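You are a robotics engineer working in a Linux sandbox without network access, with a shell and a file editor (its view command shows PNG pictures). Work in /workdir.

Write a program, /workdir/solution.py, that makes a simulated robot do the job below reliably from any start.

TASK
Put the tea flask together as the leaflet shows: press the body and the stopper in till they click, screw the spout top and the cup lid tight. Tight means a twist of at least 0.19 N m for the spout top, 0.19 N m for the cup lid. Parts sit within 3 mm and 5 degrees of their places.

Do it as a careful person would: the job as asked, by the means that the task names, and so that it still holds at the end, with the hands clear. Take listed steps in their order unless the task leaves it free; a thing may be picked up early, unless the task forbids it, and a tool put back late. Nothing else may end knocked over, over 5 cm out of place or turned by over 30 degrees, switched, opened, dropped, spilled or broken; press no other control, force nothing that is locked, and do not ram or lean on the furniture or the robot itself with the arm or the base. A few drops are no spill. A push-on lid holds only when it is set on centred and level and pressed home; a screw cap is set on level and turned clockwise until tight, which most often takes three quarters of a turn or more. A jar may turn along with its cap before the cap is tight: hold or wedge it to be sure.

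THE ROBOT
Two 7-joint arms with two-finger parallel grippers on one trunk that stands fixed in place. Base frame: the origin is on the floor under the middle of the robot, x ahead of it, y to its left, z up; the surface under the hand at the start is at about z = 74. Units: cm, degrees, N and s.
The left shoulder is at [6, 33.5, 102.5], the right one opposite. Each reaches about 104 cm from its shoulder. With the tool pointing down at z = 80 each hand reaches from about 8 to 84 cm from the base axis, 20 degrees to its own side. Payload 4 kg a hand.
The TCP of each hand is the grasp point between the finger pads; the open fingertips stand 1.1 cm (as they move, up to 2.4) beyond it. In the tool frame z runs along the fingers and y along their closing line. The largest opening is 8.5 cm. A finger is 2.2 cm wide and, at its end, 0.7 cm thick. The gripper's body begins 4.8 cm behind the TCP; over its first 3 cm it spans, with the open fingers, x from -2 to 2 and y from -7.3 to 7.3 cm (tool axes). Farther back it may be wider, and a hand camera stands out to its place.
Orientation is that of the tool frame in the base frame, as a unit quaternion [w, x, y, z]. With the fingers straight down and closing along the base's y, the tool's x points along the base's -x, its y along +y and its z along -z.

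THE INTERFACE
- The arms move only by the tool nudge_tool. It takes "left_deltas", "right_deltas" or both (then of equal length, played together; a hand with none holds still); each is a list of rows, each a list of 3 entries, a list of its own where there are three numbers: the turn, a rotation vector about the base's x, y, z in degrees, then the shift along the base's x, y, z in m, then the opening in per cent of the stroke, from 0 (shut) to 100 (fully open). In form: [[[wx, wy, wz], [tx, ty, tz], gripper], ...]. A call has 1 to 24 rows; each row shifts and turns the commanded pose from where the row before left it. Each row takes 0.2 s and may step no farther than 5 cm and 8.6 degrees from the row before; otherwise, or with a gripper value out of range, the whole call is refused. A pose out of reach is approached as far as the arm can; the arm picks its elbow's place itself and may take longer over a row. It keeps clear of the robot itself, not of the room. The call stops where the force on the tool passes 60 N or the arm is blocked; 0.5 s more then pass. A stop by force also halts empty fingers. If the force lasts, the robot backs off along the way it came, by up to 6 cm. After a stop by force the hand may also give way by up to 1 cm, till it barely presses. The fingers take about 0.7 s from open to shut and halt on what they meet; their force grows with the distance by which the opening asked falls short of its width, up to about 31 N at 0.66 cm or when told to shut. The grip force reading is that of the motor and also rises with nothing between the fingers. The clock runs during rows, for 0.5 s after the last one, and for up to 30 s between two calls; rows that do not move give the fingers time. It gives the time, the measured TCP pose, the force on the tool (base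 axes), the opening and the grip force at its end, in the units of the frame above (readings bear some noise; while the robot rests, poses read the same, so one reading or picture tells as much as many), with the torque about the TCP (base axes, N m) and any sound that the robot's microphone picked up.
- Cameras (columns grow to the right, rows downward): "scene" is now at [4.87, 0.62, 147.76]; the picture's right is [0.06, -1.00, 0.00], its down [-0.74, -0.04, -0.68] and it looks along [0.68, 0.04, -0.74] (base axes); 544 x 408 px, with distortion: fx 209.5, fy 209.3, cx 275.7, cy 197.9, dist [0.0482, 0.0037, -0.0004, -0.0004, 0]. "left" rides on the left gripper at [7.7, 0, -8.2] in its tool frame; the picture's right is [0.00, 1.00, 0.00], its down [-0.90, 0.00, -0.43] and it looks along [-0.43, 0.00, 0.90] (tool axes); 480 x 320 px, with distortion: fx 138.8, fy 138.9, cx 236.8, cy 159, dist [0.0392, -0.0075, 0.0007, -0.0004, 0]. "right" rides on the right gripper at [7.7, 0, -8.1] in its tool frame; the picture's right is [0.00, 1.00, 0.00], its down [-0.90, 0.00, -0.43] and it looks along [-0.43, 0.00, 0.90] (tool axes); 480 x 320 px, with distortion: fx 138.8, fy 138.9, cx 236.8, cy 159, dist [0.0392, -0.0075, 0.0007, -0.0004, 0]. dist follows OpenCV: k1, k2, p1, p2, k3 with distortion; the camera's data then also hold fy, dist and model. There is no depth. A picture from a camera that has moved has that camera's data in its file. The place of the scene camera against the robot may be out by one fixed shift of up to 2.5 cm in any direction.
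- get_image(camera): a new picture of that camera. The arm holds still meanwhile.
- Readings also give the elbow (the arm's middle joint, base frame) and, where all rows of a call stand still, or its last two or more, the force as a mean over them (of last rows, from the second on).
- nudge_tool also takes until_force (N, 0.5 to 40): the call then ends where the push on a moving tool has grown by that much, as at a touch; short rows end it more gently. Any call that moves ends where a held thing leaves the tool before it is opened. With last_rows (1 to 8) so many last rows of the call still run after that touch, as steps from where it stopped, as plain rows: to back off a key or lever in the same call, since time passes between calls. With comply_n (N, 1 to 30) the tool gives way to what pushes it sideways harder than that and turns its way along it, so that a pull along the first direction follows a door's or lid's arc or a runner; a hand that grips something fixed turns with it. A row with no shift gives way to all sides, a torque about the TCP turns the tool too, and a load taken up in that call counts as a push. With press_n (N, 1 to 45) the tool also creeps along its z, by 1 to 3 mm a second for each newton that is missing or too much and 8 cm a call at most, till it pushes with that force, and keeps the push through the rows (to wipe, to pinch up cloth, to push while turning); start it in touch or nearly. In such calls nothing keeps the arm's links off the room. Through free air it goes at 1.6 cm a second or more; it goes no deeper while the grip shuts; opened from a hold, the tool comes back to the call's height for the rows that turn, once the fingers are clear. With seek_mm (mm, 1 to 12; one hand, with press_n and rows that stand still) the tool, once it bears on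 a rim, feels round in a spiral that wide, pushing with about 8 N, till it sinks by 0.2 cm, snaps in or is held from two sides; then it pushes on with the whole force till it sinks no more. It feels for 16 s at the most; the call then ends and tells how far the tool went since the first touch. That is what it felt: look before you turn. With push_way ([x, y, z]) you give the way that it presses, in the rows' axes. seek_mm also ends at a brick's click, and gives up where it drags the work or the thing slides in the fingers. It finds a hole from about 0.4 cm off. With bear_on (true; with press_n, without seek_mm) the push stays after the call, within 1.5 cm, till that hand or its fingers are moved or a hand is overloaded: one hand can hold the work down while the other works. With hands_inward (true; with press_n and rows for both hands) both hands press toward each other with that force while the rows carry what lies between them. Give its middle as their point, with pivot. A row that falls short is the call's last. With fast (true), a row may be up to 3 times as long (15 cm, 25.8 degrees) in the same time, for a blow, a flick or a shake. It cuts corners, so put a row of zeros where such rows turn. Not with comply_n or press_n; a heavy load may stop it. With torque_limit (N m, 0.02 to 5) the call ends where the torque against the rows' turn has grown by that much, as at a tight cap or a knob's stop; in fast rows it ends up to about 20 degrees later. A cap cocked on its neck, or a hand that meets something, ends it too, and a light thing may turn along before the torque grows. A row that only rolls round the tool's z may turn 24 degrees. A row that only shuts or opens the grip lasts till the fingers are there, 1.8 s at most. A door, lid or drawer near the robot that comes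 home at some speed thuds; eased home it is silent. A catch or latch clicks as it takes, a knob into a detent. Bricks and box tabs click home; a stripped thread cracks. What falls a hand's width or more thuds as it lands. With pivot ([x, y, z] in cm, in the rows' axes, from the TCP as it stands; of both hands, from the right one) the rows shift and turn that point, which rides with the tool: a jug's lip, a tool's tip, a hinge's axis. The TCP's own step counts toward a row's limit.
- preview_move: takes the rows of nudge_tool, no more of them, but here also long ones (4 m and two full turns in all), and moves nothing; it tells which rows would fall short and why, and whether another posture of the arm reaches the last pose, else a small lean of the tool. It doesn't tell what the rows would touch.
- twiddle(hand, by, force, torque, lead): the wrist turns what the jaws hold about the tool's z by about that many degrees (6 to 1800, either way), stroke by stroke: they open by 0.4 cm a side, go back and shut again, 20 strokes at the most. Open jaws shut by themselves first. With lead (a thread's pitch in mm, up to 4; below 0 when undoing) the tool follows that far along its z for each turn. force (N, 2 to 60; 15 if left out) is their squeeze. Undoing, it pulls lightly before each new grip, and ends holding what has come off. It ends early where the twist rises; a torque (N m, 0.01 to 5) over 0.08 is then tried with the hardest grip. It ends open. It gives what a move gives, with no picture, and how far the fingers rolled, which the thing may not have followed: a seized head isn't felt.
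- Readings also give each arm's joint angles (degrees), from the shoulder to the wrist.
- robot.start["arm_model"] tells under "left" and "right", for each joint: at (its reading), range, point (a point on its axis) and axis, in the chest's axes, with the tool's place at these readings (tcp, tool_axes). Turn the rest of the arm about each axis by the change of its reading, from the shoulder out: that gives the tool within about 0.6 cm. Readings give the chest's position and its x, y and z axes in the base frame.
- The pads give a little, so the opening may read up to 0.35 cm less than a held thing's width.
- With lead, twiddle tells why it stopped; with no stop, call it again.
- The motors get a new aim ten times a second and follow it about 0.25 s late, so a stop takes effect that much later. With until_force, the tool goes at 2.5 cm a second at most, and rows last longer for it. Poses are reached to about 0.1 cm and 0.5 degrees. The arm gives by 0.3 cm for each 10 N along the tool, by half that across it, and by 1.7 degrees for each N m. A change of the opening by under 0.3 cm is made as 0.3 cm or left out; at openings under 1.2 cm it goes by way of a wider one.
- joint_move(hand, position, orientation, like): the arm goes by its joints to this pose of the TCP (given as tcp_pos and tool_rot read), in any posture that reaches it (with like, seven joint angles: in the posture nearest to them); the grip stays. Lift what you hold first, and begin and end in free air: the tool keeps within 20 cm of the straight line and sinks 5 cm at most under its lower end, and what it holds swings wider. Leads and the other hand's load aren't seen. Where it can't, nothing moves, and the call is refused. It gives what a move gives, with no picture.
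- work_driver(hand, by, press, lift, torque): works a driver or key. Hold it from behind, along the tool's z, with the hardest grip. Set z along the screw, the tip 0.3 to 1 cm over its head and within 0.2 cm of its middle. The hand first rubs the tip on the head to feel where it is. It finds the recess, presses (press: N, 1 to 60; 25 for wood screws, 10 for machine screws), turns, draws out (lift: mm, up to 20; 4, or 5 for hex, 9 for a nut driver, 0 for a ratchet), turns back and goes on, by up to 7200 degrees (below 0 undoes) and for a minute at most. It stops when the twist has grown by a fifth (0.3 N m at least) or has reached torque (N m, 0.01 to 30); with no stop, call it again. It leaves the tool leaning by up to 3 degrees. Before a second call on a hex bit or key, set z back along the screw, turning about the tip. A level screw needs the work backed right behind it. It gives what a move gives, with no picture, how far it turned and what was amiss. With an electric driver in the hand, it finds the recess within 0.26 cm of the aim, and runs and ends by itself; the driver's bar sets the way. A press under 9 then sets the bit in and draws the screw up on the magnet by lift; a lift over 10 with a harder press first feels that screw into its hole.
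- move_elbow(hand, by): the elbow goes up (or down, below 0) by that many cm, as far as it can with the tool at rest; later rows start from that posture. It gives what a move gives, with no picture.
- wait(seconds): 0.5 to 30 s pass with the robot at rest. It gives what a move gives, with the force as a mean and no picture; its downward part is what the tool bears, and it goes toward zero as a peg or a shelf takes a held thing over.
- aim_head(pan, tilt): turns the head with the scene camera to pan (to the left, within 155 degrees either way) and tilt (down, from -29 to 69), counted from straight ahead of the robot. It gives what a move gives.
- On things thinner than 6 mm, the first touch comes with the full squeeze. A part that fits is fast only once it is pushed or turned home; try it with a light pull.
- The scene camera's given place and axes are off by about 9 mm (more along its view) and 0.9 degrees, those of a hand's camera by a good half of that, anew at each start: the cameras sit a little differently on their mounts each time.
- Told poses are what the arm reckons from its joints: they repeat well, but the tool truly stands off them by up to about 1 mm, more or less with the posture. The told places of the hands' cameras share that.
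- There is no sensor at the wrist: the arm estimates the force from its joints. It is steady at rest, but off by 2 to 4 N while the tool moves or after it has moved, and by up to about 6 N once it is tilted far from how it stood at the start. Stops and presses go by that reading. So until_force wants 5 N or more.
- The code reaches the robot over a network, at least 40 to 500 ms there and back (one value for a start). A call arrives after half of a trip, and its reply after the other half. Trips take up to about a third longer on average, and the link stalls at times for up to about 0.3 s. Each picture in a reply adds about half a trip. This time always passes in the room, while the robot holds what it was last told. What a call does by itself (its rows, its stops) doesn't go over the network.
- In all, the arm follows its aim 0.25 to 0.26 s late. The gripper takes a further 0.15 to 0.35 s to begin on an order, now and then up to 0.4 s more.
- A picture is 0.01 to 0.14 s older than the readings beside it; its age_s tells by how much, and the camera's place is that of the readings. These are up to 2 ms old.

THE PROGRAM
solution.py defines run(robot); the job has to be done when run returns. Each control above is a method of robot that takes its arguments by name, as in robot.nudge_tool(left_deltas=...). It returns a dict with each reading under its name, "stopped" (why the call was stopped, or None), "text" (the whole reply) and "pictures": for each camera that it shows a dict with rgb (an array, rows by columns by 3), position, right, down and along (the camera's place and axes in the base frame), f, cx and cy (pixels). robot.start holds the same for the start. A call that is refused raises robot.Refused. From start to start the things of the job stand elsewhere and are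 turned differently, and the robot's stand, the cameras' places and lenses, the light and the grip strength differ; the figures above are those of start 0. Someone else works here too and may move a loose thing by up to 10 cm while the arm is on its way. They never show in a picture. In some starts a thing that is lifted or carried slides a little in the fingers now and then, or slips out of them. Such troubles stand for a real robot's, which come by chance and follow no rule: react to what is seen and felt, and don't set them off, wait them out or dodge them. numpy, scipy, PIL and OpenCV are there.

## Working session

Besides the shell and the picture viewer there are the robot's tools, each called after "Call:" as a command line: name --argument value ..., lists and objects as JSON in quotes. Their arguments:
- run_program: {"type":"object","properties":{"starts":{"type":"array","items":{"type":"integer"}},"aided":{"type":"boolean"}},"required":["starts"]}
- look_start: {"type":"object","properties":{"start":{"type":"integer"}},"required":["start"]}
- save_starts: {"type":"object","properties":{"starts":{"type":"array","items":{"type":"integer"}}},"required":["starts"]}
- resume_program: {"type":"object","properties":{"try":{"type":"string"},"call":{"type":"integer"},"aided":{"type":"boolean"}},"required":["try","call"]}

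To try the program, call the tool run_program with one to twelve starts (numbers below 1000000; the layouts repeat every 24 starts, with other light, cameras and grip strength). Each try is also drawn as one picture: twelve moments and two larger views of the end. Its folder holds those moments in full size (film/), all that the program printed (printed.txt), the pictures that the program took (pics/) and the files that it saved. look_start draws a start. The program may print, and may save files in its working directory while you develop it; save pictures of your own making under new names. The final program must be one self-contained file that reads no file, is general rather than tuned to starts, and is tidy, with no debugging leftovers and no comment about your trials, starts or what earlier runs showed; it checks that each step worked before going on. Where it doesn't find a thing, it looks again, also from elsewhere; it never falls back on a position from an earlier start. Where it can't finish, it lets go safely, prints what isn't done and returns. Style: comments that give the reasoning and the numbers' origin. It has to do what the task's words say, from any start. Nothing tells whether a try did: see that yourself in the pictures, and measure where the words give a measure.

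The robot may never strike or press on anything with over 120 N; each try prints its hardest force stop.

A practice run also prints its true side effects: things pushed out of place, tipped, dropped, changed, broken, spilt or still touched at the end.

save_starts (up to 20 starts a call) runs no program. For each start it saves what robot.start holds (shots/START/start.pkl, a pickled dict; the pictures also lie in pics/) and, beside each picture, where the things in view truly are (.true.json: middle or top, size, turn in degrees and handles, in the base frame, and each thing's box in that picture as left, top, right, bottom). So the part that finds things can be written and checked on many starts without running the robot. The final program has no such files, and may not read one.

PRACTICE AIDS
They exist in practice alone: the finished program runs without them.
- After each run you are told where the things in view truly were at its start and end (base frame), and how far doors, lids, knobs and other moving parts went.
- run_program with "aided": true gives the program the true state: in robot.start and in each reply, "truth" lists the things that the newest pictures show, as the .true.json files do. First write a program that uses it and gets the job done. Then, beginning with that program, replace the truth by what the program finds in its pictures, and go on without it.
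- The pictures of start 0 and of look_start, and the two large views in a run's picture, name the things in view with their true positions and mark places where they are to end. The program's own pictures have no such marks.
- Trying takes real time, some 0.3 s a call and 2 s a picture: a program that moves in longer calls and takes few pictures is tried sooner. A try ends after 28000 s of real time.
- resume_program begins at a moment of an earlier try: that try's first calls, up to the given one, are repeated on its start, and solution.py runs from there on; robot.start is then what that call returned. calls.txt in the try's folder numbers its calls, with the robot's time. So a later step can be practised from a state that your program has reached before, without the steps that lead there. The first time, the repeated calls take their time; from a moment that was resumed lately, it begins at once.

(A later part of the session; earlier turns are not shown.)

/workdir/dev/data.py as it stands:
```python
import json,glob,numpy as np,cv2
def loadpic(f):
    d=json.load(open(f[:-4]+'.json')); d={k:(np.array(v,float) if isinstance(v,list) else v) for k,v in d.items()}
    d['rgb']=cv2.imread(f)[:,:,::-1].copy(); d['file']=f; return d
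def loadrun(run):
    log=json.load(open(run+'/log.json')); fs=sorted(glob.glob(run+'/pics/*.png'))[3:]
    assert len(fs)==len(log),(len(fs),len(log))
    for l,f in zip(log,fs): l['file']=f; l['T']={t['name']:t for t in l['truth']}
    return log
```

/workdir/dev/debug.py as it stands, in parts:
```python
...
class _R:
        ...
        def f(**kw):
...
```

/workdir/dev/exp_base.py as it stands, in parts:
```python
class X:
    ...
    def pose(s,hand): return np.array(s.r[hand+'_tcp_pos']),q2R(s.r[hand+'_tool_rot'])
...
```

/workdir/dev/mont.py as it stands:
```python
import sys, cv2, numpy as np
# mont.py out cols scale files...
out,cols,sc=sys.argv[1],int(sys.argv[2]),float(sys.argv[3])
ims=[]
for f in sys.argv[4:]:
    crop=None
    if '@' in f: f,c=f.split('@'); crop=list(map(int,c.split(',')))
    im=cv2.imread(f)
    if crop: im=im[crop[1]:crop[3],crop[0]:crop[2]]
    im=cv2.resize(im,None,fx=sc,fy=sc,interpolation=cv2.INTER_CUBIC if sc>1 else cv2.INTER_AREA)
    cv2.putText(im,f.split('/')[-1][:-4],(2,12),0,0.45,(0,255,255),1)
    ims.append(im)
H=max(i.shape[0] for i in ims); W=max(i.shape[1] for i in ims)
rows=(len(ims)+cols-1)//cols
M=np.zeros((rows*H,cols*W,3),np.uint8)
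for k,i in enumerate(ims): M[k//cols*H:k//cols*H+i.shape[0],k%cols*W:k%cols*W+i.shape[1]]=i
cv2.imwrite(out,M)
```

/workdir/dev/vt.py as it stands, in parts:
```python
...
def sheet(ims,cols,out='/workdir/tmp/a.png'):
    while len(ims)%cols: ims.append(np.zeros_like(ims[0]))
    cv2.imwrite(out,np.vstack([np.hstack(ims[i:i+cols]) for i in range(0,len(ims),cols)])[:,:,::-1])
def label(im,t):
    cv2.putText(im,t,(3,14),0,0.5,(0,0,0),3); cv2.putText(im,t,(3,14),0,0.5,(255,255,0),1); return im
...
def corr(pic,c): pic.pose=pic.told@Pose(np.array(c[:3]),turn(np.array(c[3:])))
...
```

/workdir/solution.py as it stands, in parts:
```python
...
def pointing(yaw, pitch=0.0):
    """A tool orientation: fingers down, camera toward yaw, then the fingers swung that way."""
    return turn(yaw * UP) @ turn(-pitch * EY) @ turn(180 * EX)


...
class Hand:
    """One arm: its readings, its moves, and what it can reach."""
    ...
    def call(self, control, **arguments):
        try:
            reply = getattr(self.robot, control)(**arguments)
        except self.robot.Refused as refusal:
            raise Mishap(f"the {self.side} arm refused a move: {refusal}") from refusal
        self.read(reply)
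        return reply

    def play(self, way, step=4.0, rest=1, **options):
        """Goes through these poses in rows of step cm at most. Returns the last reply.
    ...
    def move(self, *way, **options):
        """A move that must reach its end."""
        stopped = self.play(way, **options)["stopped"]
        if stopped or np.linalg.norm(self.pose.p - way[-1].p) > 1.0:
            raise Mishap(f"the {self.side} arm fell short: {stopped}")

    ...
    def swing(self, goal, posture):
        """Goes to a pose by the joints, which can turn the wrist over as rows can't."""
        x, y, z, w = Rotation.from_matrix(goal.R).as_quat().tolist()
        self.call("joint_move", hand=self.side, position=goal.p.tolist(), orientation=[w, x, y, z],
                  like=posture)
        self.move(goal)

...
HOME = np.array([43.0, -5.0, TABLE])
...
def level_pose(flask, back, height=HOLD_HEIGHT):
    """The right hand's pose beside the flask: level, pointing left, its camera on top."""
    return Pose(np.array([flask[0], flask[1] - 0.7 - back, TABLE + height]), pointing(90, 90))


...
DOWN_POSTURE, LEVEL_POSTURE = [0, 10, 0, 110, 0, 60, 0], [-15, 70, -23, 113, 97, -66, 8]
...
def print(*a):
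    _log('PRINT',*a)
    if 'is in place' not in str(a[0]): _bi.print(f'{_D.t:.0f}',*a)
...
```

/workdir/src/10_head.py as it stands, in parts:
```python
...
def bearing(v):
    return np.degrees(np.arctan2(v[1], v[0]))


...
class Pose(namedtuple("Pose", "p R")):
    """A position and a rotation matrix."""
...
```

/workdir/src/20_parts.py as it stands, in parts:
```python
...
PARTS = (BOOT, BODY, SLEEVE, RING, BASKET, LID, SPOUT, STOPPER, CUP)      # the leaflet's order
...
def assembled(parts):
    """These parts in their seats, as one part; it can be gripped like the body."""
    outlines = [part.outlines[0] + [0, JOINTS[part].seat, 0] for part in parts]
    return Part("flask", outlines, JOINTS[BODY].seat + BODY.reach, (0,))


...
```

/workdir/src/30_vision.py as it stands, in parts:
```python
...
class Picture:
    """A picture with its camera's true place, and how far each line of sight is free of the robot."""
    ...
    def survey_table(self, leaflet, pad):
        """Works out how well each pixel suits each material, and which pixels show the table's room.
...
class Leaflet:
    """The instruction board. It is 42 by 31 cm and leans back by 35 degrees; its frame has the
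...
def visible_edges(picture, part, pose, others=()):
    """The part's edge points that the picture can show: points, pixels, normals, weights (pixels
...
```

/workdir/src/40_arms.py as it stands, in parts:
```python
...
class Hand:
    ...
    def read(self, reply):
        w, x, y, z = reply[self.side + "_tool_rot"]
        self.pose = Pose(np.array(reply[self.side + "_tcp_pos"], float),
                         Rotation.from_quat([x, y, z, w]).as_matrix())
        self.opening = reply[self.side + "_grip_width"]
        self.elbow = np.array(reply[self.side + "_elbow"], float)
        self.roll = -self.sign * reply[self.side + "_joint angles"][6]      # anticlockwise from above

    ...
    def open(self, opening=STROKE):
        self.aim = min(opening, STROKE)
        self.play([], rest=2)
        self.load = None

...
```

```bash
cd /workdir; wc -l src/*; grep -v '   \. ' runs/016_start2/log.txt | cut -c1-210 | grep -v ' pic ' | awk 'NR<48 || /CAL|PICK|SET|MOUNT|PRINT|fit|load|flask|SEARCH/'
```

```text
  106 src/10_head.py
  222 src/20_parts.py
  405 src/30_vision.py
  138 src/40_arms.py
  249 src/50_plan.py
  549 src/60_job.py
 1669 total
  18.2 c6   record boot [73.65  3.92 74.  ] 0 5.0 err[ 0.75  1.42 -0.  ] tilt0
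  18.2 c6   record stopper [ 60.49 -32.35  74.  ] 0 5.0 err[ 0.49  1.25 -0.  ] tilt0
  18.2 c6   record cork sleeve [48.08 16.63 74.  ] 0 5.0 err[ 0.98  1.63 -0.  ] tilt0
  18.2 c6   record spout top [57.87  5.51 74.  ] 0 5.0 err[ 0.87  1.51 -0.  ] tilt0
  18.2 c6   record carry ring [52.46 33.85 74.  ] 0 5.0 err[ 0.96  1.72 -0.  ] tilt0
  18.2 c6   record cup lid [ 64.99 -18.4   74.  ] 0 5.0 err[0.69 1.4  0.  ] tilt0
  18.2 c6   record body [76.  13.  76.6] 90 5.0 err[ 1.34  1.37 -0.  ] tilt90
  18.2 c6   record tea basket [ 78.19 -18.74  74.  ] 0 5.0 err[1.19 1.16 0.05] tilt0
  18.2 c6   record strainer lid [65.65 -7.   74.  ] 0 5.0 err[1.05 1.3  0.02] tilt0
  31.4 c8     locate stopper 0.76 D26 err[ 0.3  -0.01 -0.  ] tilt0
  31.4 c8     locate cup lid 0.60 D28 err[0.32 0.32 0.  ] tilt0
  35.8 c10     locate stopper 0.82 D24 err[ 0.18  0.19 -0.  ] tilt0
  39.5 c12     locate stopper 0.82 D28 err[ 0.19  0.14 -0.  ] tilt0
  44.2 c14     locate stopper 0.83 D22 err[ 0.01  0.02 -0.  ] tilt0
  44.2 c14     locate cup lid 0.71 D27 err[-0.03  0.12  0.  ] tilt0
  44.2 c14     locate tea basket 0.49 D30 err[-0.06 -0.05  0.05] tilt0
  48.2 c16     locate stopper 0.81 D21 err[ 0.02  0.03 -0.  ] tilt0
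  48.2 c16     locate cup lid 0.71 D27 err[-0.06  0.05  0.  ] tilt0
  48.2 c16 CAL {'left': (0, [0.0, 0.0, 0.0, 0.0, 0.0, 0.0]), 'right': (8, [-0.03, 0.06, 0.51, -0.16, 0.14, -0.16]), 'scene': (0, [0.0, 0.0, 0.0, 0.0, 0.0, 0.0])}
  56.7 c19     locate cork sleeve 0.50 D27 err[ 0.77  0.17 -0.  ] tilt0
  56.7 c19     locate spout top 0.63 D28 err[ 0.64  0.33 -0.  ] tilt0
  61.1 c21     locate cork sleeve 0.49 D26 err[ 0.13  0.87 -0.  ] tilt0
  61.1 c21     locate spout top 0.72 D32 err[ 0.04  1.06 -0.  ] tilt0
  65.2 c23     locate spout top 0.75 D30 err[ 0.07  0.21 -0.  ] tilt0
  70.0 c25     locate spout top 0.74 D25 err[-0.14 -0.03 -0.  ] tilt0
  70.0 c25     locate strainer lid 0.80 D26 err[-0.12 -0.07  0.03] tilt0
  70.0 c25     locate boot 0.66 D28 err[-0.03 -0.04 -0.  ] tilt0
  70.0 c25     locate cork sleeve 0.63 D31 err[-0.16 -0.   -0.  ] tilt0
  74.1 c27     locate spout top 0.72 D24 err[-0.18  0.14 -0.  ] tilt0
  74.1 c27     locate boot 0.79 D27 err[-0.04  0.18 -0.  ] tilt0
  74.1 c27 CAL {'left': (9, [0.29, 0.71, -0.05, -0.35, 0.16, 0.07]), 'right': (8, [-0.03, 0.06, 0.51, -0.16, 0.14, -0.16]), 'scene': (0, [0.0, 0.0, 0.0, 0.0, 0.0, 0.0])}
  83.5 c30     locate stopper 0.78 D23 err[ 0.04 -0.02 -0.  ] tilt0
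  83.5 c30     locate cup lid 0.68 D26 err[-0.05  0.07  0.  ] tilt0
  91.9 c33     locate cork sleeve 0.54 D26 err[-0.14  0.12  0.  ] tilt0
  95.4 c35     locate carry ring 0.76 D22 err[-0.19  0.06  0.  ] tilt0
  95.4 c35     locate cork sleeve 0.59 D31 err[-0.17  0.06 -0.  ] tilt0
  99.2 c37     locate body 0.68 D28 err[-0.16  0.15 -0.  ] tilt90
 110.4 c40     locate tea basket 0.72 D27 err[-0.01 -0.    0.05] tilt0
 110.4 c40     locate cup lid 0.65 D30 err[-0.1   0.18  0.  ] tilt0
 113.7 c42     locate strainer lid 0.80 D23 err[-0.01 -0.06  0.03] tilt0
 113.7 c42     locate boot 0.73 D23 err[ 0.02 -0.02 -0.  ] tilt0
 113.7 c42     locate tea basket 0.75 D27 err[ 0.06 -0.09  0.05] tilt0
 113.7 c42     locate cup lid 0.65 D27 err[ 0. -0.  0.] tilt0
 113.7 c42     locate spout top 0.76 D27 err[ 0.01 -0.08 -0.  ] tilt0
 113.7 c42 CAL {'left': (11, [0.25, 0.71, -0.06, -0.35, 0.24, 0.06]), 'right': (17, [0.06, 0.05, 0.57, -0.17, -0.05, -0.28]), 'scene': (8, [1.27, 0.3, -0.18, -0.29, 0.07, -0.41])}
 113.7 c42 PICK stopper right [ 60.04 -33.62  77.36] [-0.  0.] 0.0
 118.8 c44     locate stopper 0.79 D18 err[ 0.02 -0.03 -0.  ] tilt0
 128.7 c49 SET [46.5  5.5 74. ] 0 [44. -0.]
 141.2 c55 PICK cup lid right [ 64.27 -19.77  78.22] [13. -0.] 0.0
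 154.7 c61 SET [42. 25. 74.] 0 [59. -0.]
 167.9 c67 PICK tea basket right [ 76.67 -19.96  81.75] [11. 15.] 0.4
 183.9 c74 SET [61.5 14.5 74. ] 0 [41. 15.]
 196.1 c80 PICK strainer lid right [64.53 -8.32 77.55] [23.  0.] 0.0
 210.3 c87 SET [58.5 -6.5 74. ] 0 [47.  0.]
 221.0 c93 PICK boot right [72.73  2.37 76.38] [28. 15.] 0.4
 224.8 c95 PRINT the boot isn't where it was
 229.5 c96 SEARCH boot [72.92  2.48 74.8 ] [67.9  3.6 74.8]
 244.7 c101 PICK boot left [67.78  3.78 76.15] [-6.  0.] 0.3
 260.2 c109 SET [43. -5. 74.] 0 [-46.   0.]
 271.1 c115 PICK body left [71.23 20.03 77.44] [114. -38.] 1.7
 290.2 c123 SET [64.5 25.  74. ] 0 [72. 52.]
 302.5 c129 SEARCH tea basket [61.62 14.55 77.05] [61.6 14.6 77. ]
 314.7 c133 PRINT the boot is in place
 314.7 c133 MOUNT body
 337.2 c139 PICK body left [64.45 24.96 83.07] [-8.  0.] 0.0
 358.6 c149       fit sight_flask boot [ 0.02  0.04 -0.  ] tilt 0.0 m 0.55 s 1.0
 358.6 c149   flask [42.94 -5.03 74.  ] err[-0.16  0.17  0.  ] tilt0
 360.6 c151       fit side_picture boot [ 0.21 -0.03 -0.09] tilt 0.0 m 0.69 s 0.75
 360.6 c151       fit sight_load body [-0.17  0.    0.09] tilt 0.33 m 0.66 s 0.42
 360.6 c151       fit sight_load body [-0.17  0.    0.59] tilt 0.33 m 0.66 s 0.42
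 360.6 c151       fit sight_load body [-0.57  0.    0.09] tilt 0.33 m 0.66 s 0.42
 360.6 c151       fit sight_load body [0.22 0.   0.09] tilt 0.33 m 0.66 s 0.42
 360.6 c151   load [-0.21 -0.11  9.07] pitch 0.65 at [42.8  -5.   76.93] err[-0.09  0.07  0.03] tilt0
 368.2 c158       fit side_picture boot [ 0.21 -0.06 -0.05] tilt 0.0 m 0.7 s 0.74
 368.2 c158       fit sight_load body [-0.01 -0.   -0.1 ] tilt 0.49 m 0.7 s 0.4
 368.2 c158       fit sight_load body [ 0.01 -0.   -0.24] tilt 0.44 m 0.63 s 0.44
 368.2 c158       fit sight_load body [-0.41 -0.   -0.1 ] tilt 0.5 m 0.7 s 0.4
 368.2 c158       fit sight_load body [ 0.39 -0.   -0.1 ] tilt 0.5 m 0.7 s 0.4
 368.2 c158   load [-0.23 -0.11  9.17] pitch 0.71 at [42.86 -4.97 75.86] err[-0.12  0.08  0.06] tilt0
 385.8 c168 PRINT the left arm fell short: None
 389.9 c169 MOUNT body
```

```bash
cd /workdir; grep -n -B5 -m1 'PRINT the left' runs/016_start7/log.txt | cut -c1-200; echo; awk '/MOUNT body/,0' runs/016_start2/log.txt | grep '   \. ' | cut -c1-200 | tail -24
```

```text
194- 244.6 c99    . nudge l 18 {'until_force': 10.0} [60.06, 33.79, 83.19] F [-1.1, -0.5, 0.1] w 7.25 q [144, -64, 109, 85, 61, 75, -41]  
195- 245.5 c100    . nudge l 2  [60.1, 33.81, 83.09] F [-1.0, -1.6, 0.4] w 7.25 q [144, -64, 109, 85, 61, 75, -41]  
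196- 247.6 c101    . nudge l 2  [60.1, 33.83, 83.09] F [-1.1, -1.0, -0.3] w 5.12 q [144, -64, 109, 85, 61, 75, -41]  
197- 248.9 c102    . nudge l 4  [60.08, 33.83, 85.0] F [-0.7, 0.1, -2.4] w 5.12 q [144, -62, 108, 84, 60, 77, -40]  
198- 252.9 c103    . nudge l 22  [42.35, 3.53, 87.75] F [-1.3, 0.6, -1.6] w 5.12 q [175, -66, 91, 98, 66, 86, -93]  ['left hand out of reach, approached as far as the arm can: row 16 (row 16: joint 1 
199: 252.9 c103 PRINT the left arm fell short: None

 348.0 c143    . nudge l 18 {'until_force': 10.0} [64.51, 25.08, 83.16] F [-0.2, -1.4, -0.2] w 7.25 q [2, 50, -12, 70, 11, 61, -6]  
 349.1 c144    . nudge l 2  [64.52, 25.09, 83.08] F [-0.4, -1.2, -0.4] w 7.25 q [2, 50, -12, 71, 11, 60, -6]  
 350.2 c145    . nudge l 2  [64.5, 24.98, 83.06] F [-0.4, -1.0, -0.2] w 7.25 q [2, 50, -12, 70, 11, 60, -6]  
 352.4 c146    . nudge l 2  [64.46, 24.93, 83.17] F [-0.3, -0.7, 2.5] w 5.13 q [2, 50, -12, 71, 11, 60, -7]  
 353.9 c147    . nudge l 4  [64.45, 24.97, 85.04] F [0.8, -0.5, -2.2] w 5.13 q [1, 49, -12, 70, 10, 62, -6]  
 358.6 c148    . nudge l 20  [37.12, -5.17, 86.15] F [0.9, 0.1, -0.6] w 5.13 q [43, 37, -12, 92, 9, 52, -59]  
 360.6 c150    . nudge l 4  [42.92, -5.12, 86.0] F [0.3, -0.5, -1.8] w 5.13 q [39, 41, -11, 84, 10, 56, -54]  
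 362.3 c152    . nudge l 2  [43.07, -5.18, 85.98] F [0.1, -0.1, -2.0] w 5.13 q [39, 41, -11, 84, 10, 56, -53]  
 363.8 c153    . nudge l 4 {'until_force': 10.0} [43.06, -5.15, 85.1] F [0.0, -0.1, -2.2] w 5.13 q [39, 41, -11, 85, 10, 54, -54]  
 364.9 c154    . nudge l 2  [43.04, -5.12, 84.95] F [0.6, 0.3, -2.4] w 5.13 q [39, 42, -11, 84, 10, 55, -53]  
 366.0 c155    . nudge l 2  [43.03, -5.22, 85.05] F [0.9, 0.3, -2.8] w 5.13 q [39, 41, -11, 85, 9, 54, -53]  
 367.1 c156    . nudge l 2  [43.09, -5.09, 85.1] F [1.3, -0.4, -2.3] w 5.13 q [40, 41, -11, 85, 10, 54, -54]  
 368.2 c157    . nudge l 2  [43.01, -5.11, 85.04] F [1.0, -0.4, -1.8] w 5.13 q [40, 42, -11, 85, 10, 55, -54]  
 369.9 c159    . nudge l 2  [43.08, -5.22, 85.09] F [1.1, -0.5, -2.4] w 5.13 q [39, 41, -11, 85, 10, 54, -53]  
 371.0 c160    . nudge l 2  [43.07, -5.11, 85.15] F [1.1, -0.5, -2.3] w 5.13 q [39, 41, -11, 85, 10, 54, -54]  
 372.1 c161    . nudge l 2  [42.98, -5.1, 85.08] F [1.0, -0.4, -1.1] w 5.13 q [40, 41, -11, 85, 10, 54, -54]  
 373.2 c162    . nudge l 2  [43.07, -5.21, 85.12] F [1.1, 0.1, -1.4] w 5.13 q [39, 42, -11, 84, 9, 55, -53]  
 374.3 c163    . nudge l 2  [43.09, -5.12, 85.23] F [1.0, 0.3, -1.6] w 5.13 q [39, 41, -11, 85, 10, 54, -54]  
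 377.6 c164    . nudge l 13 {'until_force': 6.0} [43.05, -5.13, 84.24] F [1.1, 0.1, -0.9] w 5.13 q [40, 42, -11, 85, 10, 53, -54]  
 379.3 c165    . nudge l 5 {'until_force': 6.0} [43.13, -5.08, 83.68] F [0.8, 0.6, 3.6] w 5.13 q [40, 42, -11, 86, 10, 52, -54]  
 382.0 c166    . nudge l 10 {'press_n': 35.0} [43.33, -5.2, 82.86] F [-3.1, 6.1, 33.7] w 5.08 q [40, 43, -10, 86, 10, 51, -54]  ['heard: snap']
 384.4 c167    . nudge l 2  [43.22, -5.15, 82.87] F [1.2, 0.4, 0.7] w 6.67 q [40, 43, -10, 86, 10, 51, -54]  
 385.8 c168    . nudge l 3  [43.16, -5.13, 82.35] F [1.5, -0.8, -0.3] w 6.67 q [40, 44, -10, 86, 10, 50, -54]  
 389.9 c169    . nudge l 10 {'until_force': 20.0} [43.13, -5.14, 90.41] F [0.9, -0.5, -1.0] w 6.67 q [40, 38, -11, 81, 8, 62, -52]  
```

```bash
cd /workdir; grep '   \. ' runs/016_start7/log.txt | grep -E ' (nudge|joint) l ' | head -12 | cut -c1-150; grep '   \. ' runs/016_start2/log.txt | head -5 | cut -c1-150;  grep '   \. ' runs/016_start2/log.txt | grep -E ' (nudge|joint) l ' | head -12 | cut -c1-150; awk '/SET \[64.5/,/MOUNT/' runs/016_start2/log.txt | grep -v '   \. ' | cut -c1-150; awk '/MOUNT body/,0' runs/016_start2/log.txt | grep ' r ' | head -5 | cut -c1-170
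```

```text
   8.0 c1    . joint l 0  [24.01, 37.0, 101.03] F [-1.2, 0.0, 0.1] w 8.51 q [-20, -15, -5, 126, -1, 69, 15]  
   9.0 c2    . nudge l 2  [24.01, 37.01, 100.93] F [-0.7, 0.1, 0.2] w 8.51 q [-20, -15, -5, 126, -1, 69, 15]  
  58.9 c18    . nudge l 20  [54.98, 2.2, 92.86] F [-1.5, 0.4, -1.1] w 8.51 q [20, 44, -25, 67, 18, 72, -11]  
  63.0 c20    . nudge l 15  [53.95, 5.0, 89.81] F [-2.4, -0.8, -1.0] w 8.51 q [27, 41, -6, 75, 4, 64, -75]  
  66.8 c22    . nudge l 12  [47.61, -3.83, 94.7] F [-1.6, -0.4, -1.0] w 8.51 q [31, 40, -20, 70, 14, 72, -38]  
  71.2 c24    . nudge l 17  [60.01, 4.48, 89.8] F [-1.0, 0.1, -0.8] w 8.51 q [12, 54, -40, 59, 32, 77, 62]  
  75.1 c26    . nudge l 12  [53.44, -0.31, 87.76] F [-2.0, -0.9, -1.2] w 8.51 q [21, 48, -28, 70, 22, 68, 3]  
  80.4 c28    . nudge l 20  [23.98, 37.0, 100.99] F [-0.7, -0.5, -1.4] w 8.51 q [-22, -15, -7, 126, -2, 69, 17]  
  95.0 c32    . nudge l 20  [72.91, 33.47, 90.08] F [-0.9, -0.6, -0.7] w 8.51 q [-5, 46, -9, 67, 9, 53, -5]  
  99.4 c34    . nudge l 10  [67.13, 18.18, 86.7] F [-1.4, -0.6, -0.2] w 8.51 q [8, 53, -13, 57, 11, 71, -5]  
 105.9 c36    . nudge l 20  [23.88, 36.86, 101.03] F [-1.5, -0.2, 0.0] w 8.51 q [-16, -15, -2, 126, -1, 69, 14]  
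 188.1 c76    . nudge l 17  [60.03, 30.95, 83.56] F [-1.1, -0.5, 0.2] w 8.51 q [10, 55, -12, 68, 36, 79, 42]  
   7.4 c1    . joint l 0  [24.03, 37.0, 101.0] F [1.1, -0.9, -0.3] w 8.53 q [-19, -15, -5, 126, -1, 69, 15]  
   8.6 c2    . nudge l 2  [23.95, 36.99, 101.02] F [1.3, -0.7, 0.1] w 8.53 q [-19, -15, -4, 126, -1, 70, 15]  
  15.8 c3    . joint r 0  [23.94, -37.0, 100.98] F [0.9, 1.4, -0.2] w 8.53 q [-19, -15, -4, 126, -1, 69, 15]  
  16.9 c4    . nudge r 2  [24.07, -37.0, 101.01] F [0.4, 1.7, 0.0] w 8.53 q [-18, -15, -4, 126, -1, 69, 15]  
  18.2 c5    . aim_h r 0  [24.06, -37.0, 101.01] F [0.4, 1.6, 0.0] w 8.53 q [-18, -15, -4, 126, -1, 69, 15]  
   7.4 c1    . joint l 0  [24.03, 37.0, 101.0] F [1.1, -0.9, -0.3] w 8.53 q [-19, -15, -5, 126, -1, 69, 15]  
   8.6 c2    . nudge l 2  [23.95, 36.99, 101.02] F [1.3, -0.7, 0.1] w 8.53 q [-19, -15, -4, 126, -1, 70, 15]  
  56.7 c18    . nudge l 15  [47.15, 16.98, 92.38] F [1.0, -0.8, 0.6] w 8.53 q [6, 27, -22, 97, 12, 58, -10]  
  61.1 c20    . nudge l 15  [45.36, 18.42, 89.38] F [0.7, -1.5, -0.3] w 8.53 q [18, 25, -3, 105, 2, 50, -74]  
  65.2 c22    . nudge l 13  [49.03, -0.6, 94.84] F [0.9, -0.6, -0.3] w 8.53 q [27, 38, -19, 72, 12, 71, -37]  
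  70.0 c24    . nudge l 17  [61.03, 7.27, 89.77] F [1.3, 0.0, 1.1] w 8.53 q [9, 53, -38, 60, 30, 76, 63]  
  74.1 c26    . nudge l 12  [54.56, 2.06, 87.81] F [0.7, 0.5, -0.3] w 8.53 q [19, 47, -26, 71, 21, 66, 4]  
  79.6 c28    . nudge l 20  [23.88, 36.98, 101.07] F [0.6, -0.4, 0.4] w 8.53 q [-21, -15, -6, 126, -2, 69, 16]  
  91.9 c32    . nudge l 15  [46.0, 15.4, 90.74] F [0.8, -0.2, 0.9] w 8.53 q [7, 28, -24, 100, 14, 55, -12]  
  95.4 c34    . nudge l 11  [51.54, 33.86, 86.77] F [0.6, -1.3, 0.2] w 8.53 q [-12, 33, -16, 99, 11, 50, -9]  
  99.2 c36    . nudge l 12  [68.16, 19.95, 93.93] F [1.1, -1.0, -1.2] w 8.53 q [2, 40, -18, 72, 15, 54, -9]  
 105.5 c38    . nudge l 20  [24.08, 37.03, 100.98] F [0.5, -0.3, 0.7] w 8.53 q [-25, -15, -9, 126, -2, 69, 17]  
 290.2 c123 SET [64.5 25.  74. ] 0 [72. 52.]
 298.7 c126   record body [64.5 25.  74. ] 0 2.0 err[0.  0.1 0. ] tilt0
 302.5 c129   pic 32 left call 129
 302.5 c129     locate body 0.52 D28 err[-0.05  0.06 -0.  ] tilt0
 302.5 c129 SEARCH tea basket [61.62 14.55 77.05] [61.6 14.6 77. ]
 307.7 c131   pic 33 left call 131
 314.7 c133   pic 34 left call 133
 314.7 c133   record tea basket [61.4  14.74 74.  ] 0 0.3 err[-0.2   0.14  0.05] tilt0
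 314.7 c133 PRINT the boot is in place
 314.7 c133 MOUNT body
 321.6 c135    . nudge r 2  [24.02, -36.9, 100.94] F [-0.1, 1.2, 0.1] w 8.53 q [-11, -15, 1, 126, 0, 69, 12]  
 330.5 c136    . joint r 0  [42.87, -19.74, 101.0] F [3.0, 2.1, -1.0] w 8.53 q [-35, 49, -14, 114, 118, -89, -21]  
 331.6 c137    . nudge r 2  [42.97, -19.75, 100.97] F [2.9, 2.6, -0.2] w 8.53 q [-35, 49, -14, 114, 118, -89, -21]  
 333.3 c138    . nudge r 5  [42.93, -13.87, 89.32] F [1.7, 2.2, -0.5] w 8.53 q [-29, 66, -15, 114, 113, -78, -6]  
 337.2 c139    . nudge r 16 {'until_force': 10.0} [42.91, -13.7, 82.25] F [2.2, 2.2, 0.0] w 8.53 q [-28, 76, -13, 108, 114, -77, -2]  
```

```bash
cd /workdir; grep '   \. ' runs/016_start7/log.txt | grep -E ' (nudge|joint) l ' | sed -n 12,30p | cut -c1-140
```

```text
 188.1 c76    . nudge l 17  [60.03, 30.95, 83.56] F [-1.1, -0.5, 0.2] w 8.51 q [10, 55, -12, 68, 36, 79, 42]  
 189.8 c78    . nudge l 4  [60.04, 30.86, 83.57] F [-0.3, -0.6, 0.1] w 7.25 q [10, 55, -13, 69, 36, 79, 43]  
 193.4 c79    . nudge l 15 {'until_force': 10.0} [59.97, 30.89, 77.66] F [-1.1, 0.6, -1.0] w 7.25 q [11, 60, -12, 70, 37, 73, 40]  
 194.3 c80    . nudge l 2  [60.05, 30.9, 77.55] F [0.1, 0.3, -1.6] w 7.25 q [11, 60, -11, 70, 37, 73, 39]  
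 196.4 c81    . nudge l 2  [60.04, 30.87, 77.55] F [0.0, 0.3, -1.4] w 5.21 q [11, 60, -11, 70, 37, 73, 39]  
 197.8 c82    . nudge l 4  [59.99, 30.87, 79.61] F [0.3, -0.5, -2.8] w 5.21 q [11, 58, -12, 70, 36, 74, 40]  
 203.3 c83    . nudge l 24  [60.28, 32.85, 85.12] F [0.9, 0.5, -3.0] w 5.21 q [53, 63, 55, 85, 2, 54, -98]  
 205.1 c84    . nudge l 6  [60.26, 33.11, 84.8] F [0.4, 0.4, -3.2] w 5.21 q [45, 77, 57, 58, -1, 85, -110]  
 207.9 c85    . nudge l 11 {'until_force': 6.0} [60.17, 33.12, 83.23] F [-0.8, 0.2, 1.8] w 5.21 q [44, 79, 57, 58, -2, 85, -110]  
 209.8 c86    . nudge l 2  [60.17, 33.13, 83.24] F [0.2, 0.6, -1.6] w 7.25 q [44, 78, 57, 58, -2, 85, -110]  
 212.0 c87    . nudge l 8  [60.18, 33.05, 90.42] F [0.4, 1.3, -2.1] w 7.25 q [45, 72, 59, 58, 2, 89, -106]  
 213.4 c88    . nudge l 2  [60.17, 33.06, 90.33] F [0.0, 1.0, -1.9] w 8.51 q [45, 72, 59, 58, 2, 89, -106]  
 218.8 c90    . nudge l 20  [24.07, 36.97, 101.04] F [-0.8, -0.2, -1.0] w 8.51 q [85, -44, 46, 127, 30, 87, -50]  
 238.6 c96    . nudge l 16  [60.03, 33.89, 90.46] F [-0.7, -0.6, -0.6] w 8.51 q [143, -59, 105, 80, 56, 82, -38]  
 240.4 c98    . nudge l 4  [60.04, 33.77, 90.45] F [-0.7, -0.2, -0.7] w 7.25 q [144, -58, 105, 80, 56, 82, -38]  
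 244.6 c99    . nudge l 18 {'until_force': 10.0} [60.06, 33.79, 83.19] F [-1.1, -0.5, 0.1] w 7.25 q [144, -64, 109, 85, 61, 75, -41]  
 245.5 c100    . nudge l 2  [60.1, 33.81, 83.09] F [-1.0, -1.6, 0.4] w 7.25 q [144, -64, 109, 85, 61, 75, -41]  
 247.6 c101    . nudge l 2  [60.1, 33.83, 83.09] F [-1.1, -1.0, -0.3] w 5.12 q [144, -64, 109, 85, 61, 75, -41]  
 248.9 c102    . nudge l 4  [60.08, 33.83, 85.0] F [-0.7, 0.1, -2.4] w 5.12 q [144, -62, 108, 84, 60, 77, -40]  
```

```bash
cd /workdir; cat > dev/lp.py <<'EOF'
exec(open('/workdir/dev/vt.py').read())
from data import loadpic
def partof(k): return {p.name:p for p in PARTS}[k] if isinstance(k,str) else assembled(PARTS[:k])
def getpic(run,n):
    D=pickle.load(open(run+'/pics.pkl','rb')); d=[x for x in D if x['n']==n][0]
    fs=sorted(glob.glob(run+'/pics/*.png'))[3:]
    if len(fs)>len(D): fs=fs[len(fs)-len(D):]
    pic=Picture(d['cam'],loadpic(fs[n-1]),[(Pose(*f),b) for f,b in d['boxes']]); corr(pic,d['error']); pic.file=fs[n-1]
    lf=None
    if d['leaflet']: lf=Leaflet(d['leaflet'][0],bearing(d['leaflet'][1][:,0]))
    pic.survey_table(lf,0.3); d['P']={partof(k):Pose(*v) for k,v in d['poses'].items()}
    return pic,d
def draw(run,n,scale=2):
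    pic,d=getpic(run,n); im=cv2.resize((255*(pic.rgb/255)**0.8).astype(np.uint8),None,fx=scale,fy=scale,interpolation=cv2.INTER_CUBIC)
    items=[(P,q,(0,255,0),pic.pose) for P,q in d['P'].items() if not any(f[1]==(P.name if P in PARTS else len(P.outlines)) for f in d['fits'])]
    best={}
    for who,k,p0,p1,m,s,cp in d['fits']:
        if k not in best or m>best[k][0]+0.02: best[k]=(m,p1,cp)
    items+=[(partof(k),Pose(*p1),[(255,0,255),(255,255,0),(0,255,255)][i%3],Pose(*cp)) for i,(k,(m,p1,cp)) in enumerate(best.items())]
    for P,q,col,cp in items:
        pic.pose=cp
        for u in visible_edges(pic,P,q,[(A,a) for A,a,_,_ in items if A is not P and A in PARTS])[1]: cv2.circle(im,tuple(int(x) for x in (16*((u+.5)*scale-.5))),10,col,-1,cv2.LINE_AA,4)
    return im
if __name__=='__main__':
    # lp.py cols scale run:n[@x0,y0,x1,y1] ...
    ims=[]; sc=float(sys.argv[2])
    for a in sys.argv[3:]:
        crop=None
        if '@' in a: a,c=a.split('@'); crop=[int(int(x)*sc) for x in c.split(',')]
        r,n=a.split(':'); im=draw(glob.glob(f'runs/{r}')[0],int(n),sc)
        if crop: im=im[crop[1]:crop[3],crop[0]:crop[2]].copy()
        ims.append(label(im,a))
    H=max(i.shape[0] for i in ims); W=max(i.shape[1] for i in ims)
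    sheet([np.pad(i,((0,H-i.shape[0]),(0,W-i.shape[1]),(0,0))) for i in ims],int(sys.argv[1]))
EOF
python3 dev/lp.py 3 1.3 016_start2:32 016_start2:34 016_start2:8 016_start2:36 016_start2:37 016_start2:38
```

```text
(no output)
```

View /workdir/tmp/a.png

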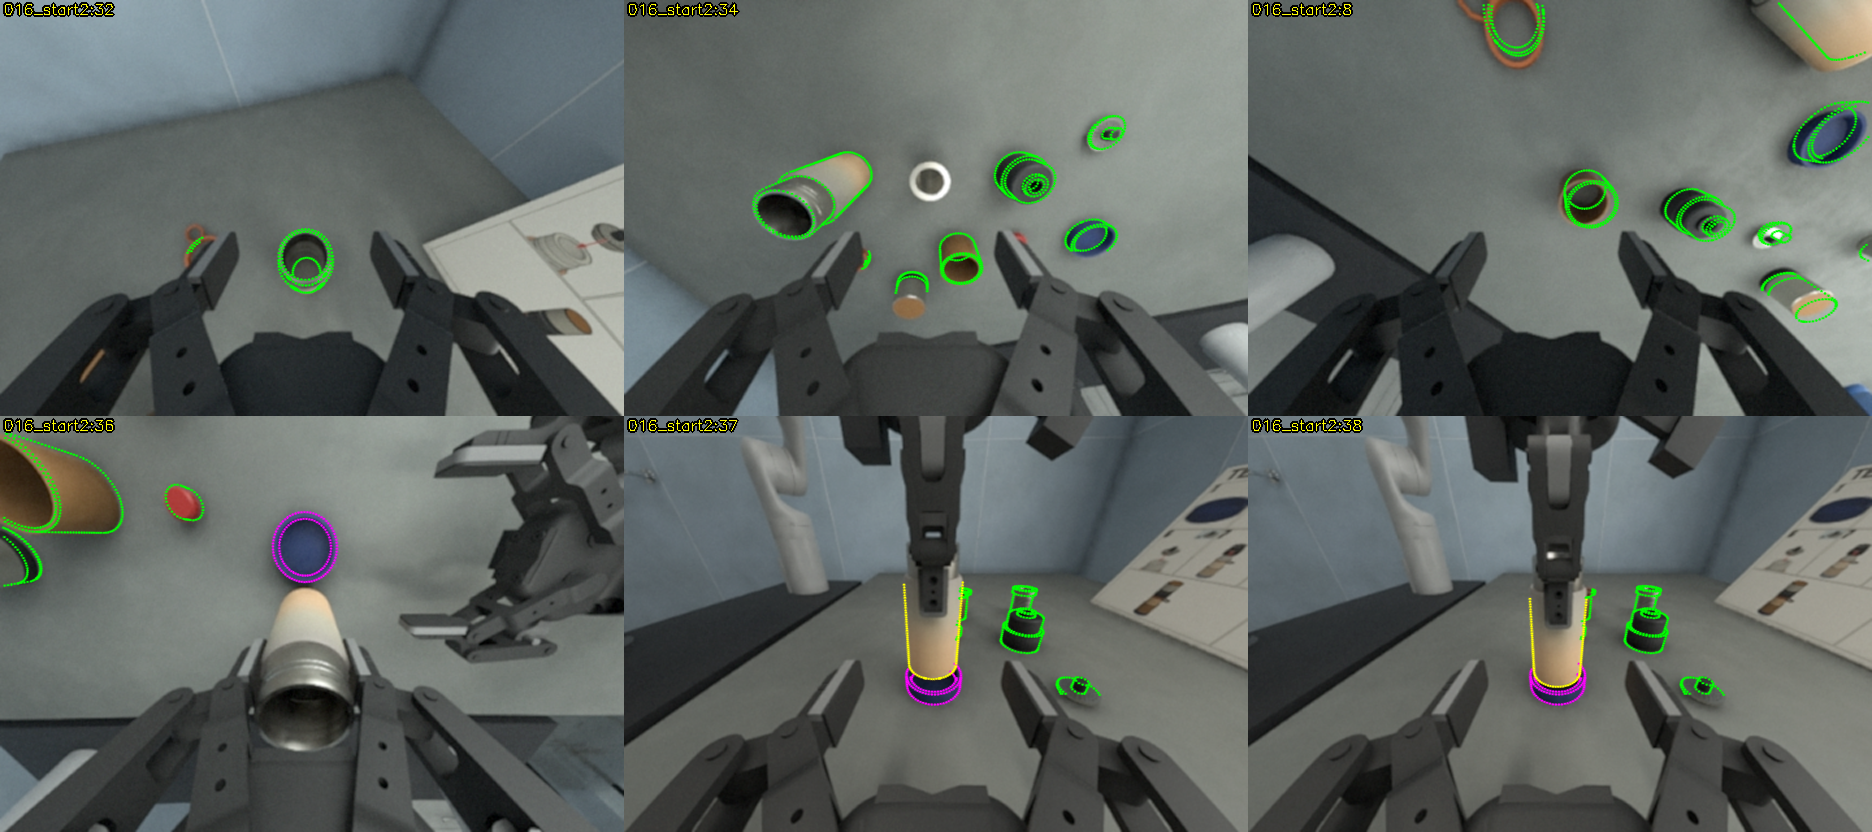

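```bash
cd /workdir; grep -B6 'LOSE tea' runs/016_start2/log.txt | cut -c1-150; cat > tmp/e1.py <<'EOF'

def run(robot):
    L=Hand(robot,'left'); goal=Pose(np.array([43,-5,96.]),pointing(0))
    L.swing(Pose(np.array([22.5,39,91.]),pointing(0,-30)),[0,17,0,120,0,70,0]); print(L.pose.p,L.elbow)
    L.swing(goal,[40,40,0,85,0,55,-45])
    def row(d,n=1,w=(0,0,0),rest=1):
        r=L.call('nudge_tool',left_deltas=[[list(w),list(np.array(d)/100),100]]*n+[[[0,0,0],[0,0,0],100]]*rest); return L.pose.p.copy()
    f=lambda A:' '.join('(%d,%d,%d)'%tuple(np.rint(100*(a-goal.p))) for a in A)
    print('zero',f([row([0,0,0]) for k in range(3)]))
    print('y.02',f([row([0,.02,0]) for k in range(8)]))
    print('y-.02',f([row([0,-.02,0]) for k in range(8)]))
    print('x.04',f([row([.04,0,0]) for k in range(5)]))
    print('x-.04',f([row([-.04,0,0]) for k in range(5)]))
    print('z-.1',f([row([0,0,-.1]) for k in range(8)]))
    print('z.8',f([row([0,0,.8*s]) for s in (1,-1,1,-1,1)]))
    print('z.08x10',f([row([0,0,.08*s],10) for s in (-1,1,-1,1)]))
    print('half',f([row(0.5*(goal.p-L.pose.p)) for k in range(6)]))
    row([.5,.5,.5]); print('full',f([row((goal.p-L.pose.p)) for k in range(6)]))
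EOF
cat src/*.py tmp/e1.py > solution.py
```

```text
 271.1 c115 PICK body left [71.23 20.03 77.44] [114. -38.] 1.7
 277.7 c116    . nudge l 24  [71.31, 20.17, 83.64] F [0.7, -0.7, 0.4] w 8.53 q [-12, 54, -13, 77, -39, 44, -82]  
 278.8 c117    . nudge l 2  [71.31, 20.12, 83.66] F [0.7, -0.7, 0.5] w 8.53 q [-12, 54, -13, 77, -39, 44, -82]  
 278.8 c118   pic 31 left call 118
 278.8 c118     locate body 0.53 D22 err[-0.1   0.12 -0.  ] tilt90
 278.8 c118     locate tea basket none
 278.8 c118   LOSE tea basket [61.62 14.55 77.05] [61.6 14.6 77. ]
```

Call:
run_program --starts '[2]' --aided true

```text
start 2: the program crashed; ended at 9 s after 3 calls; force stops 0; side effects: none; picture: runs/017_start2/film.png
truly, at the start (base frame, cm): flask boot middle [72.9, 2.5, 74.8], turned 90.0 degrees; cork sleeve middle [47.1, 15.0, 76.4], turned 176.0 degrees; carry ring middle [51.0, 33.6, 74.4], turned 109.0 degrees; tea basket middle [77.0, -19.9, 77.0], turned -64.0 degrees; strainer lid middle [64.6, -8.3, 75.0], turned 34.0 degrees; flask body middle [72.4, 17.4, 76.6], turned 110.0 degrees; spout top middle [57.0, 4.0, 76.8], turned -41.0 degrees; stopper middle [60.0, -33.6, 75.0], turned 36.0 degrees; cup lid middle [64.3, -19.8, 76.4], turned 88.0 degrees
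truly, at the end (base frame, cm): flask boot middle [72.9, 2.5, 74.8], turned 90.0 degrees; cork sleeve middle [47.1, 15.0, 76.4], turned 176.0 degrees; carry ring middle [51.0, 33.6, 74.4], turned 109.0 degrees; tea basket middle [77.0, -19.9, 77.0], turned -64.0 degrees; strainer lid middle [64.6, -8.3, 75.0], turned 34.0 degrees; flask body middle [72.4, 17.4, 76.6], turned 110.0 degrees; spout top middle [57.0, 4.0, 76.8], turned -41.0 degrees; stopper middle [60.0, -33.6, 75.0], turned 36.0 degrees; cup lid middle [64.3, -19.8, 76.4], turned 88.0 degrees
[22.5  39.01 90.98] [ 18.88  34.9  142.49]
Traceback (most recent call last):
  File "solution.py", line 765, in call
    reply = getattr(self.robot, control)(**arguments)
Refused: it found no way there; nothing moved

The above exception was the direct cause of the following exception:

Traceback (most recent call last):
  File "solution.py", line 1674, in run
    L.swing(goal,[40,40,0,85,0,55,-45])
    ~~~~~~~^^^^^^^^^^^^^^^^^^^^^^^^^^^^
  File "solution.py", line 813, in swing
    self.call("joint_move", hand=self.side, position=goal.p.tolist(), orientation=[w, x, y, z],
    ~~~~~~~~~^^^^^^^^^^^^^^^^^^^^^^^^^^^^^^^^^^^^^^^^^^^^^^^^^^^^^^^^^^^^^^^^^^^^^^^^^^^^^^^^^^
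  File "solution.py", line 767, in call
    raise Mishap(f"the {self.side} arm refused a move: {refusal}") from refusal
<run_path>.Mishap: the left arm refused a move: it found no way there; nothing moved
```

```bash
cd /workdir; python3 - <<'EOF'
s=open('tmp/e1.py').read()
s=s.replace("    L.swing(goal,[40,40,0,85,0,55,-45])\n","""    R=Hand(robot,'right'); print('R0',R.pose.p)
    def sw(h,p,q,tag):
        try: h.swing(p,q); r=h.play([]); print(tag,'ok',r['t'],r[h.side+'_joint angles'])
        except Mishap as e: print(tag,e)
    home=Pose(np.array([22.5,-39,91.]),pointing(0,-30)); HQ=[0,17,0,120,0,70,0]
    sw(R,home,HQ,'rhome')
    sw(R,level_pose(HOME,14,27),LEVEL_POSTURE,'level')
    sw(R,home,HQ,'rhome')
    sw(R,level_pose(HOME+[8,8,0],14,27),LEVEL_POSTURE,'level2')
    sw(R,home,HQ,'rhome')
    robot.aim_head(pan=0,tilt=52); robot.get_image(camera='scene')
    sw(L,goal,[40,40,0,85,0,55,-45],'goal')
    L.move(goal)
""")
open('tmp/e1.py','w').write(s)
EOF
cat src/*.py tmp/e1.py > solution.py; python3 dev/lp.py 1 1.5 016_start2:31
```

```text
(no output)
```

Call:
run_program --starts '[2]' --aided true

```text
start 2: the program ran to its end; ended at 143 s after 82 calls; force stops 0; side effects: none; picture: runs/018_start2/film.png
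truly, at the start (base frame, cm): flask boot middle [72.9, 2.5, 74.8], turned 90.0 degrees; cork sleeve middle [47.1, 15.0, 76.4], turned 176.0 degrees; carry ring middle [51.0, 33.6, 74.4], turned 109.0 degrees; tea basket middle [77.0, -19.9, 77.0], turned -64.0 degrees; strainer lid middle [64.6, -8.3, 75.0], turned 34.0 degrees; flask body middle [72.4, 17.4, 76.6], turned 110.0 degrees; spout top middle [57.0, 4.0, 76.8], turned -41.0 degrees; stopper middle [60.0, -33.6, 75.0], turned 36.0 degrees; cup lid middle [64.3, -19.8, 76.4], turned 88.0 degrees
truly, at the end (base frame, cm): flask boot middle [72.9, 2.5, 74.8], turned 90.0 degrees; cork sleeve middle [47.1, 15.0, 76.4], turned 176.0 degrees; carry ring middle [51.0, 33.6, 74.4], turned 109.0 degrees; tea basket middle [77.0, -19.9, 77.0], turned -64.0 degrees; strainer lid middle [64.6, -8.3, 75.0], turned 34.0 degrees; flask body middle [72.4, 17.4, 76.6], turned 110.0 degrees; spout top middle [57.0, 4.0, 76.8], turned -41.0 degrees; stopper middle [60.0, -33.6, 75.0], turned 36.0 degrees; cup lid middle [64.3, -19.8, 76.4], turned 88.0 degrees
[22.51 39.03 91.02] [ 18.78  35.   142.49]
R0 [ 43.65 -14.51 105.05]
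rhome ok 18.4 [-6.8, 18.0, 5.1, 123.8, 4.6, 67.8, 9.4]
level ok 29.2 [-35.1, 49.1, -13.7, 113.3, 118.0, -89.5, -21.3]
rhome ok 40.0 [-8.9, 18.0, 2.6, 123.6, 5.3, 67.9, 8.3]
level2 ok 51.0 [-14.6, 50.3, -3.6, 104.0, 102.3, -92.7, -25.5]
rhome ok 62.1 [-9.2, 18.0, 2.2, 123.7, 5.3, 68.0, 7.8]
goal ok 69.4 [44.4, 33.9, -2.0, 75.5, 1.1, 70.6, -46.3]
zero (5,1,0) (5,1,1) (5,1,1)
y.02 (5,1,1) (5,1,1) (5,1,1) (6,10,0) (6,10,-1) (6,10,-1) (6,10,-1) (6,10,-1)
y-.02 (6,10,-1) (6,10,-1) (6,10,-1) (6,10,-1) (6,10,-1) (5,0,-2) (6,0,-2) (6,0,-2)
x.04 (6,0,-2) (17,3,-4) (16,2,-3) (16,2,-3) (25,2,-2)
x-.04 (25,2,-1) (15,2,0) (15,3,-1) (4,-1,-1) (4,0,-2)
z-.1 (5,2,-13) (6,1,-22) (5,2,-33) (6,4,-43) (5,4,-54) (7,2,-65) (5,4,-74) (6,3,-88)
z.8 (8,4,-1) (8,3,-81) (6,3,-2) (8,3,-78) (8,6,-3)
z.08x10 (5,2,-80) (10,4,-1) (5,6,-79) (9,0,2)
half (1,0,-1) (1,0,-2) (1,0,-2) (1,0,-2) (1,0,-2) (1,0,-2)
full (3,-7,-1) (3,4,3) (-6,4,-7) (6,-5,1) (-4,-5,4) (-6,7,4)
```

```bash
cd /workdir; cp tmp/a.png tmp/c.png; python3 dev/mont.py tmp/a.png 2 1 tmp/c.png $(ls runs/018_start2/pics/*scene.png | tail -1)
```

```text
(no output)
```

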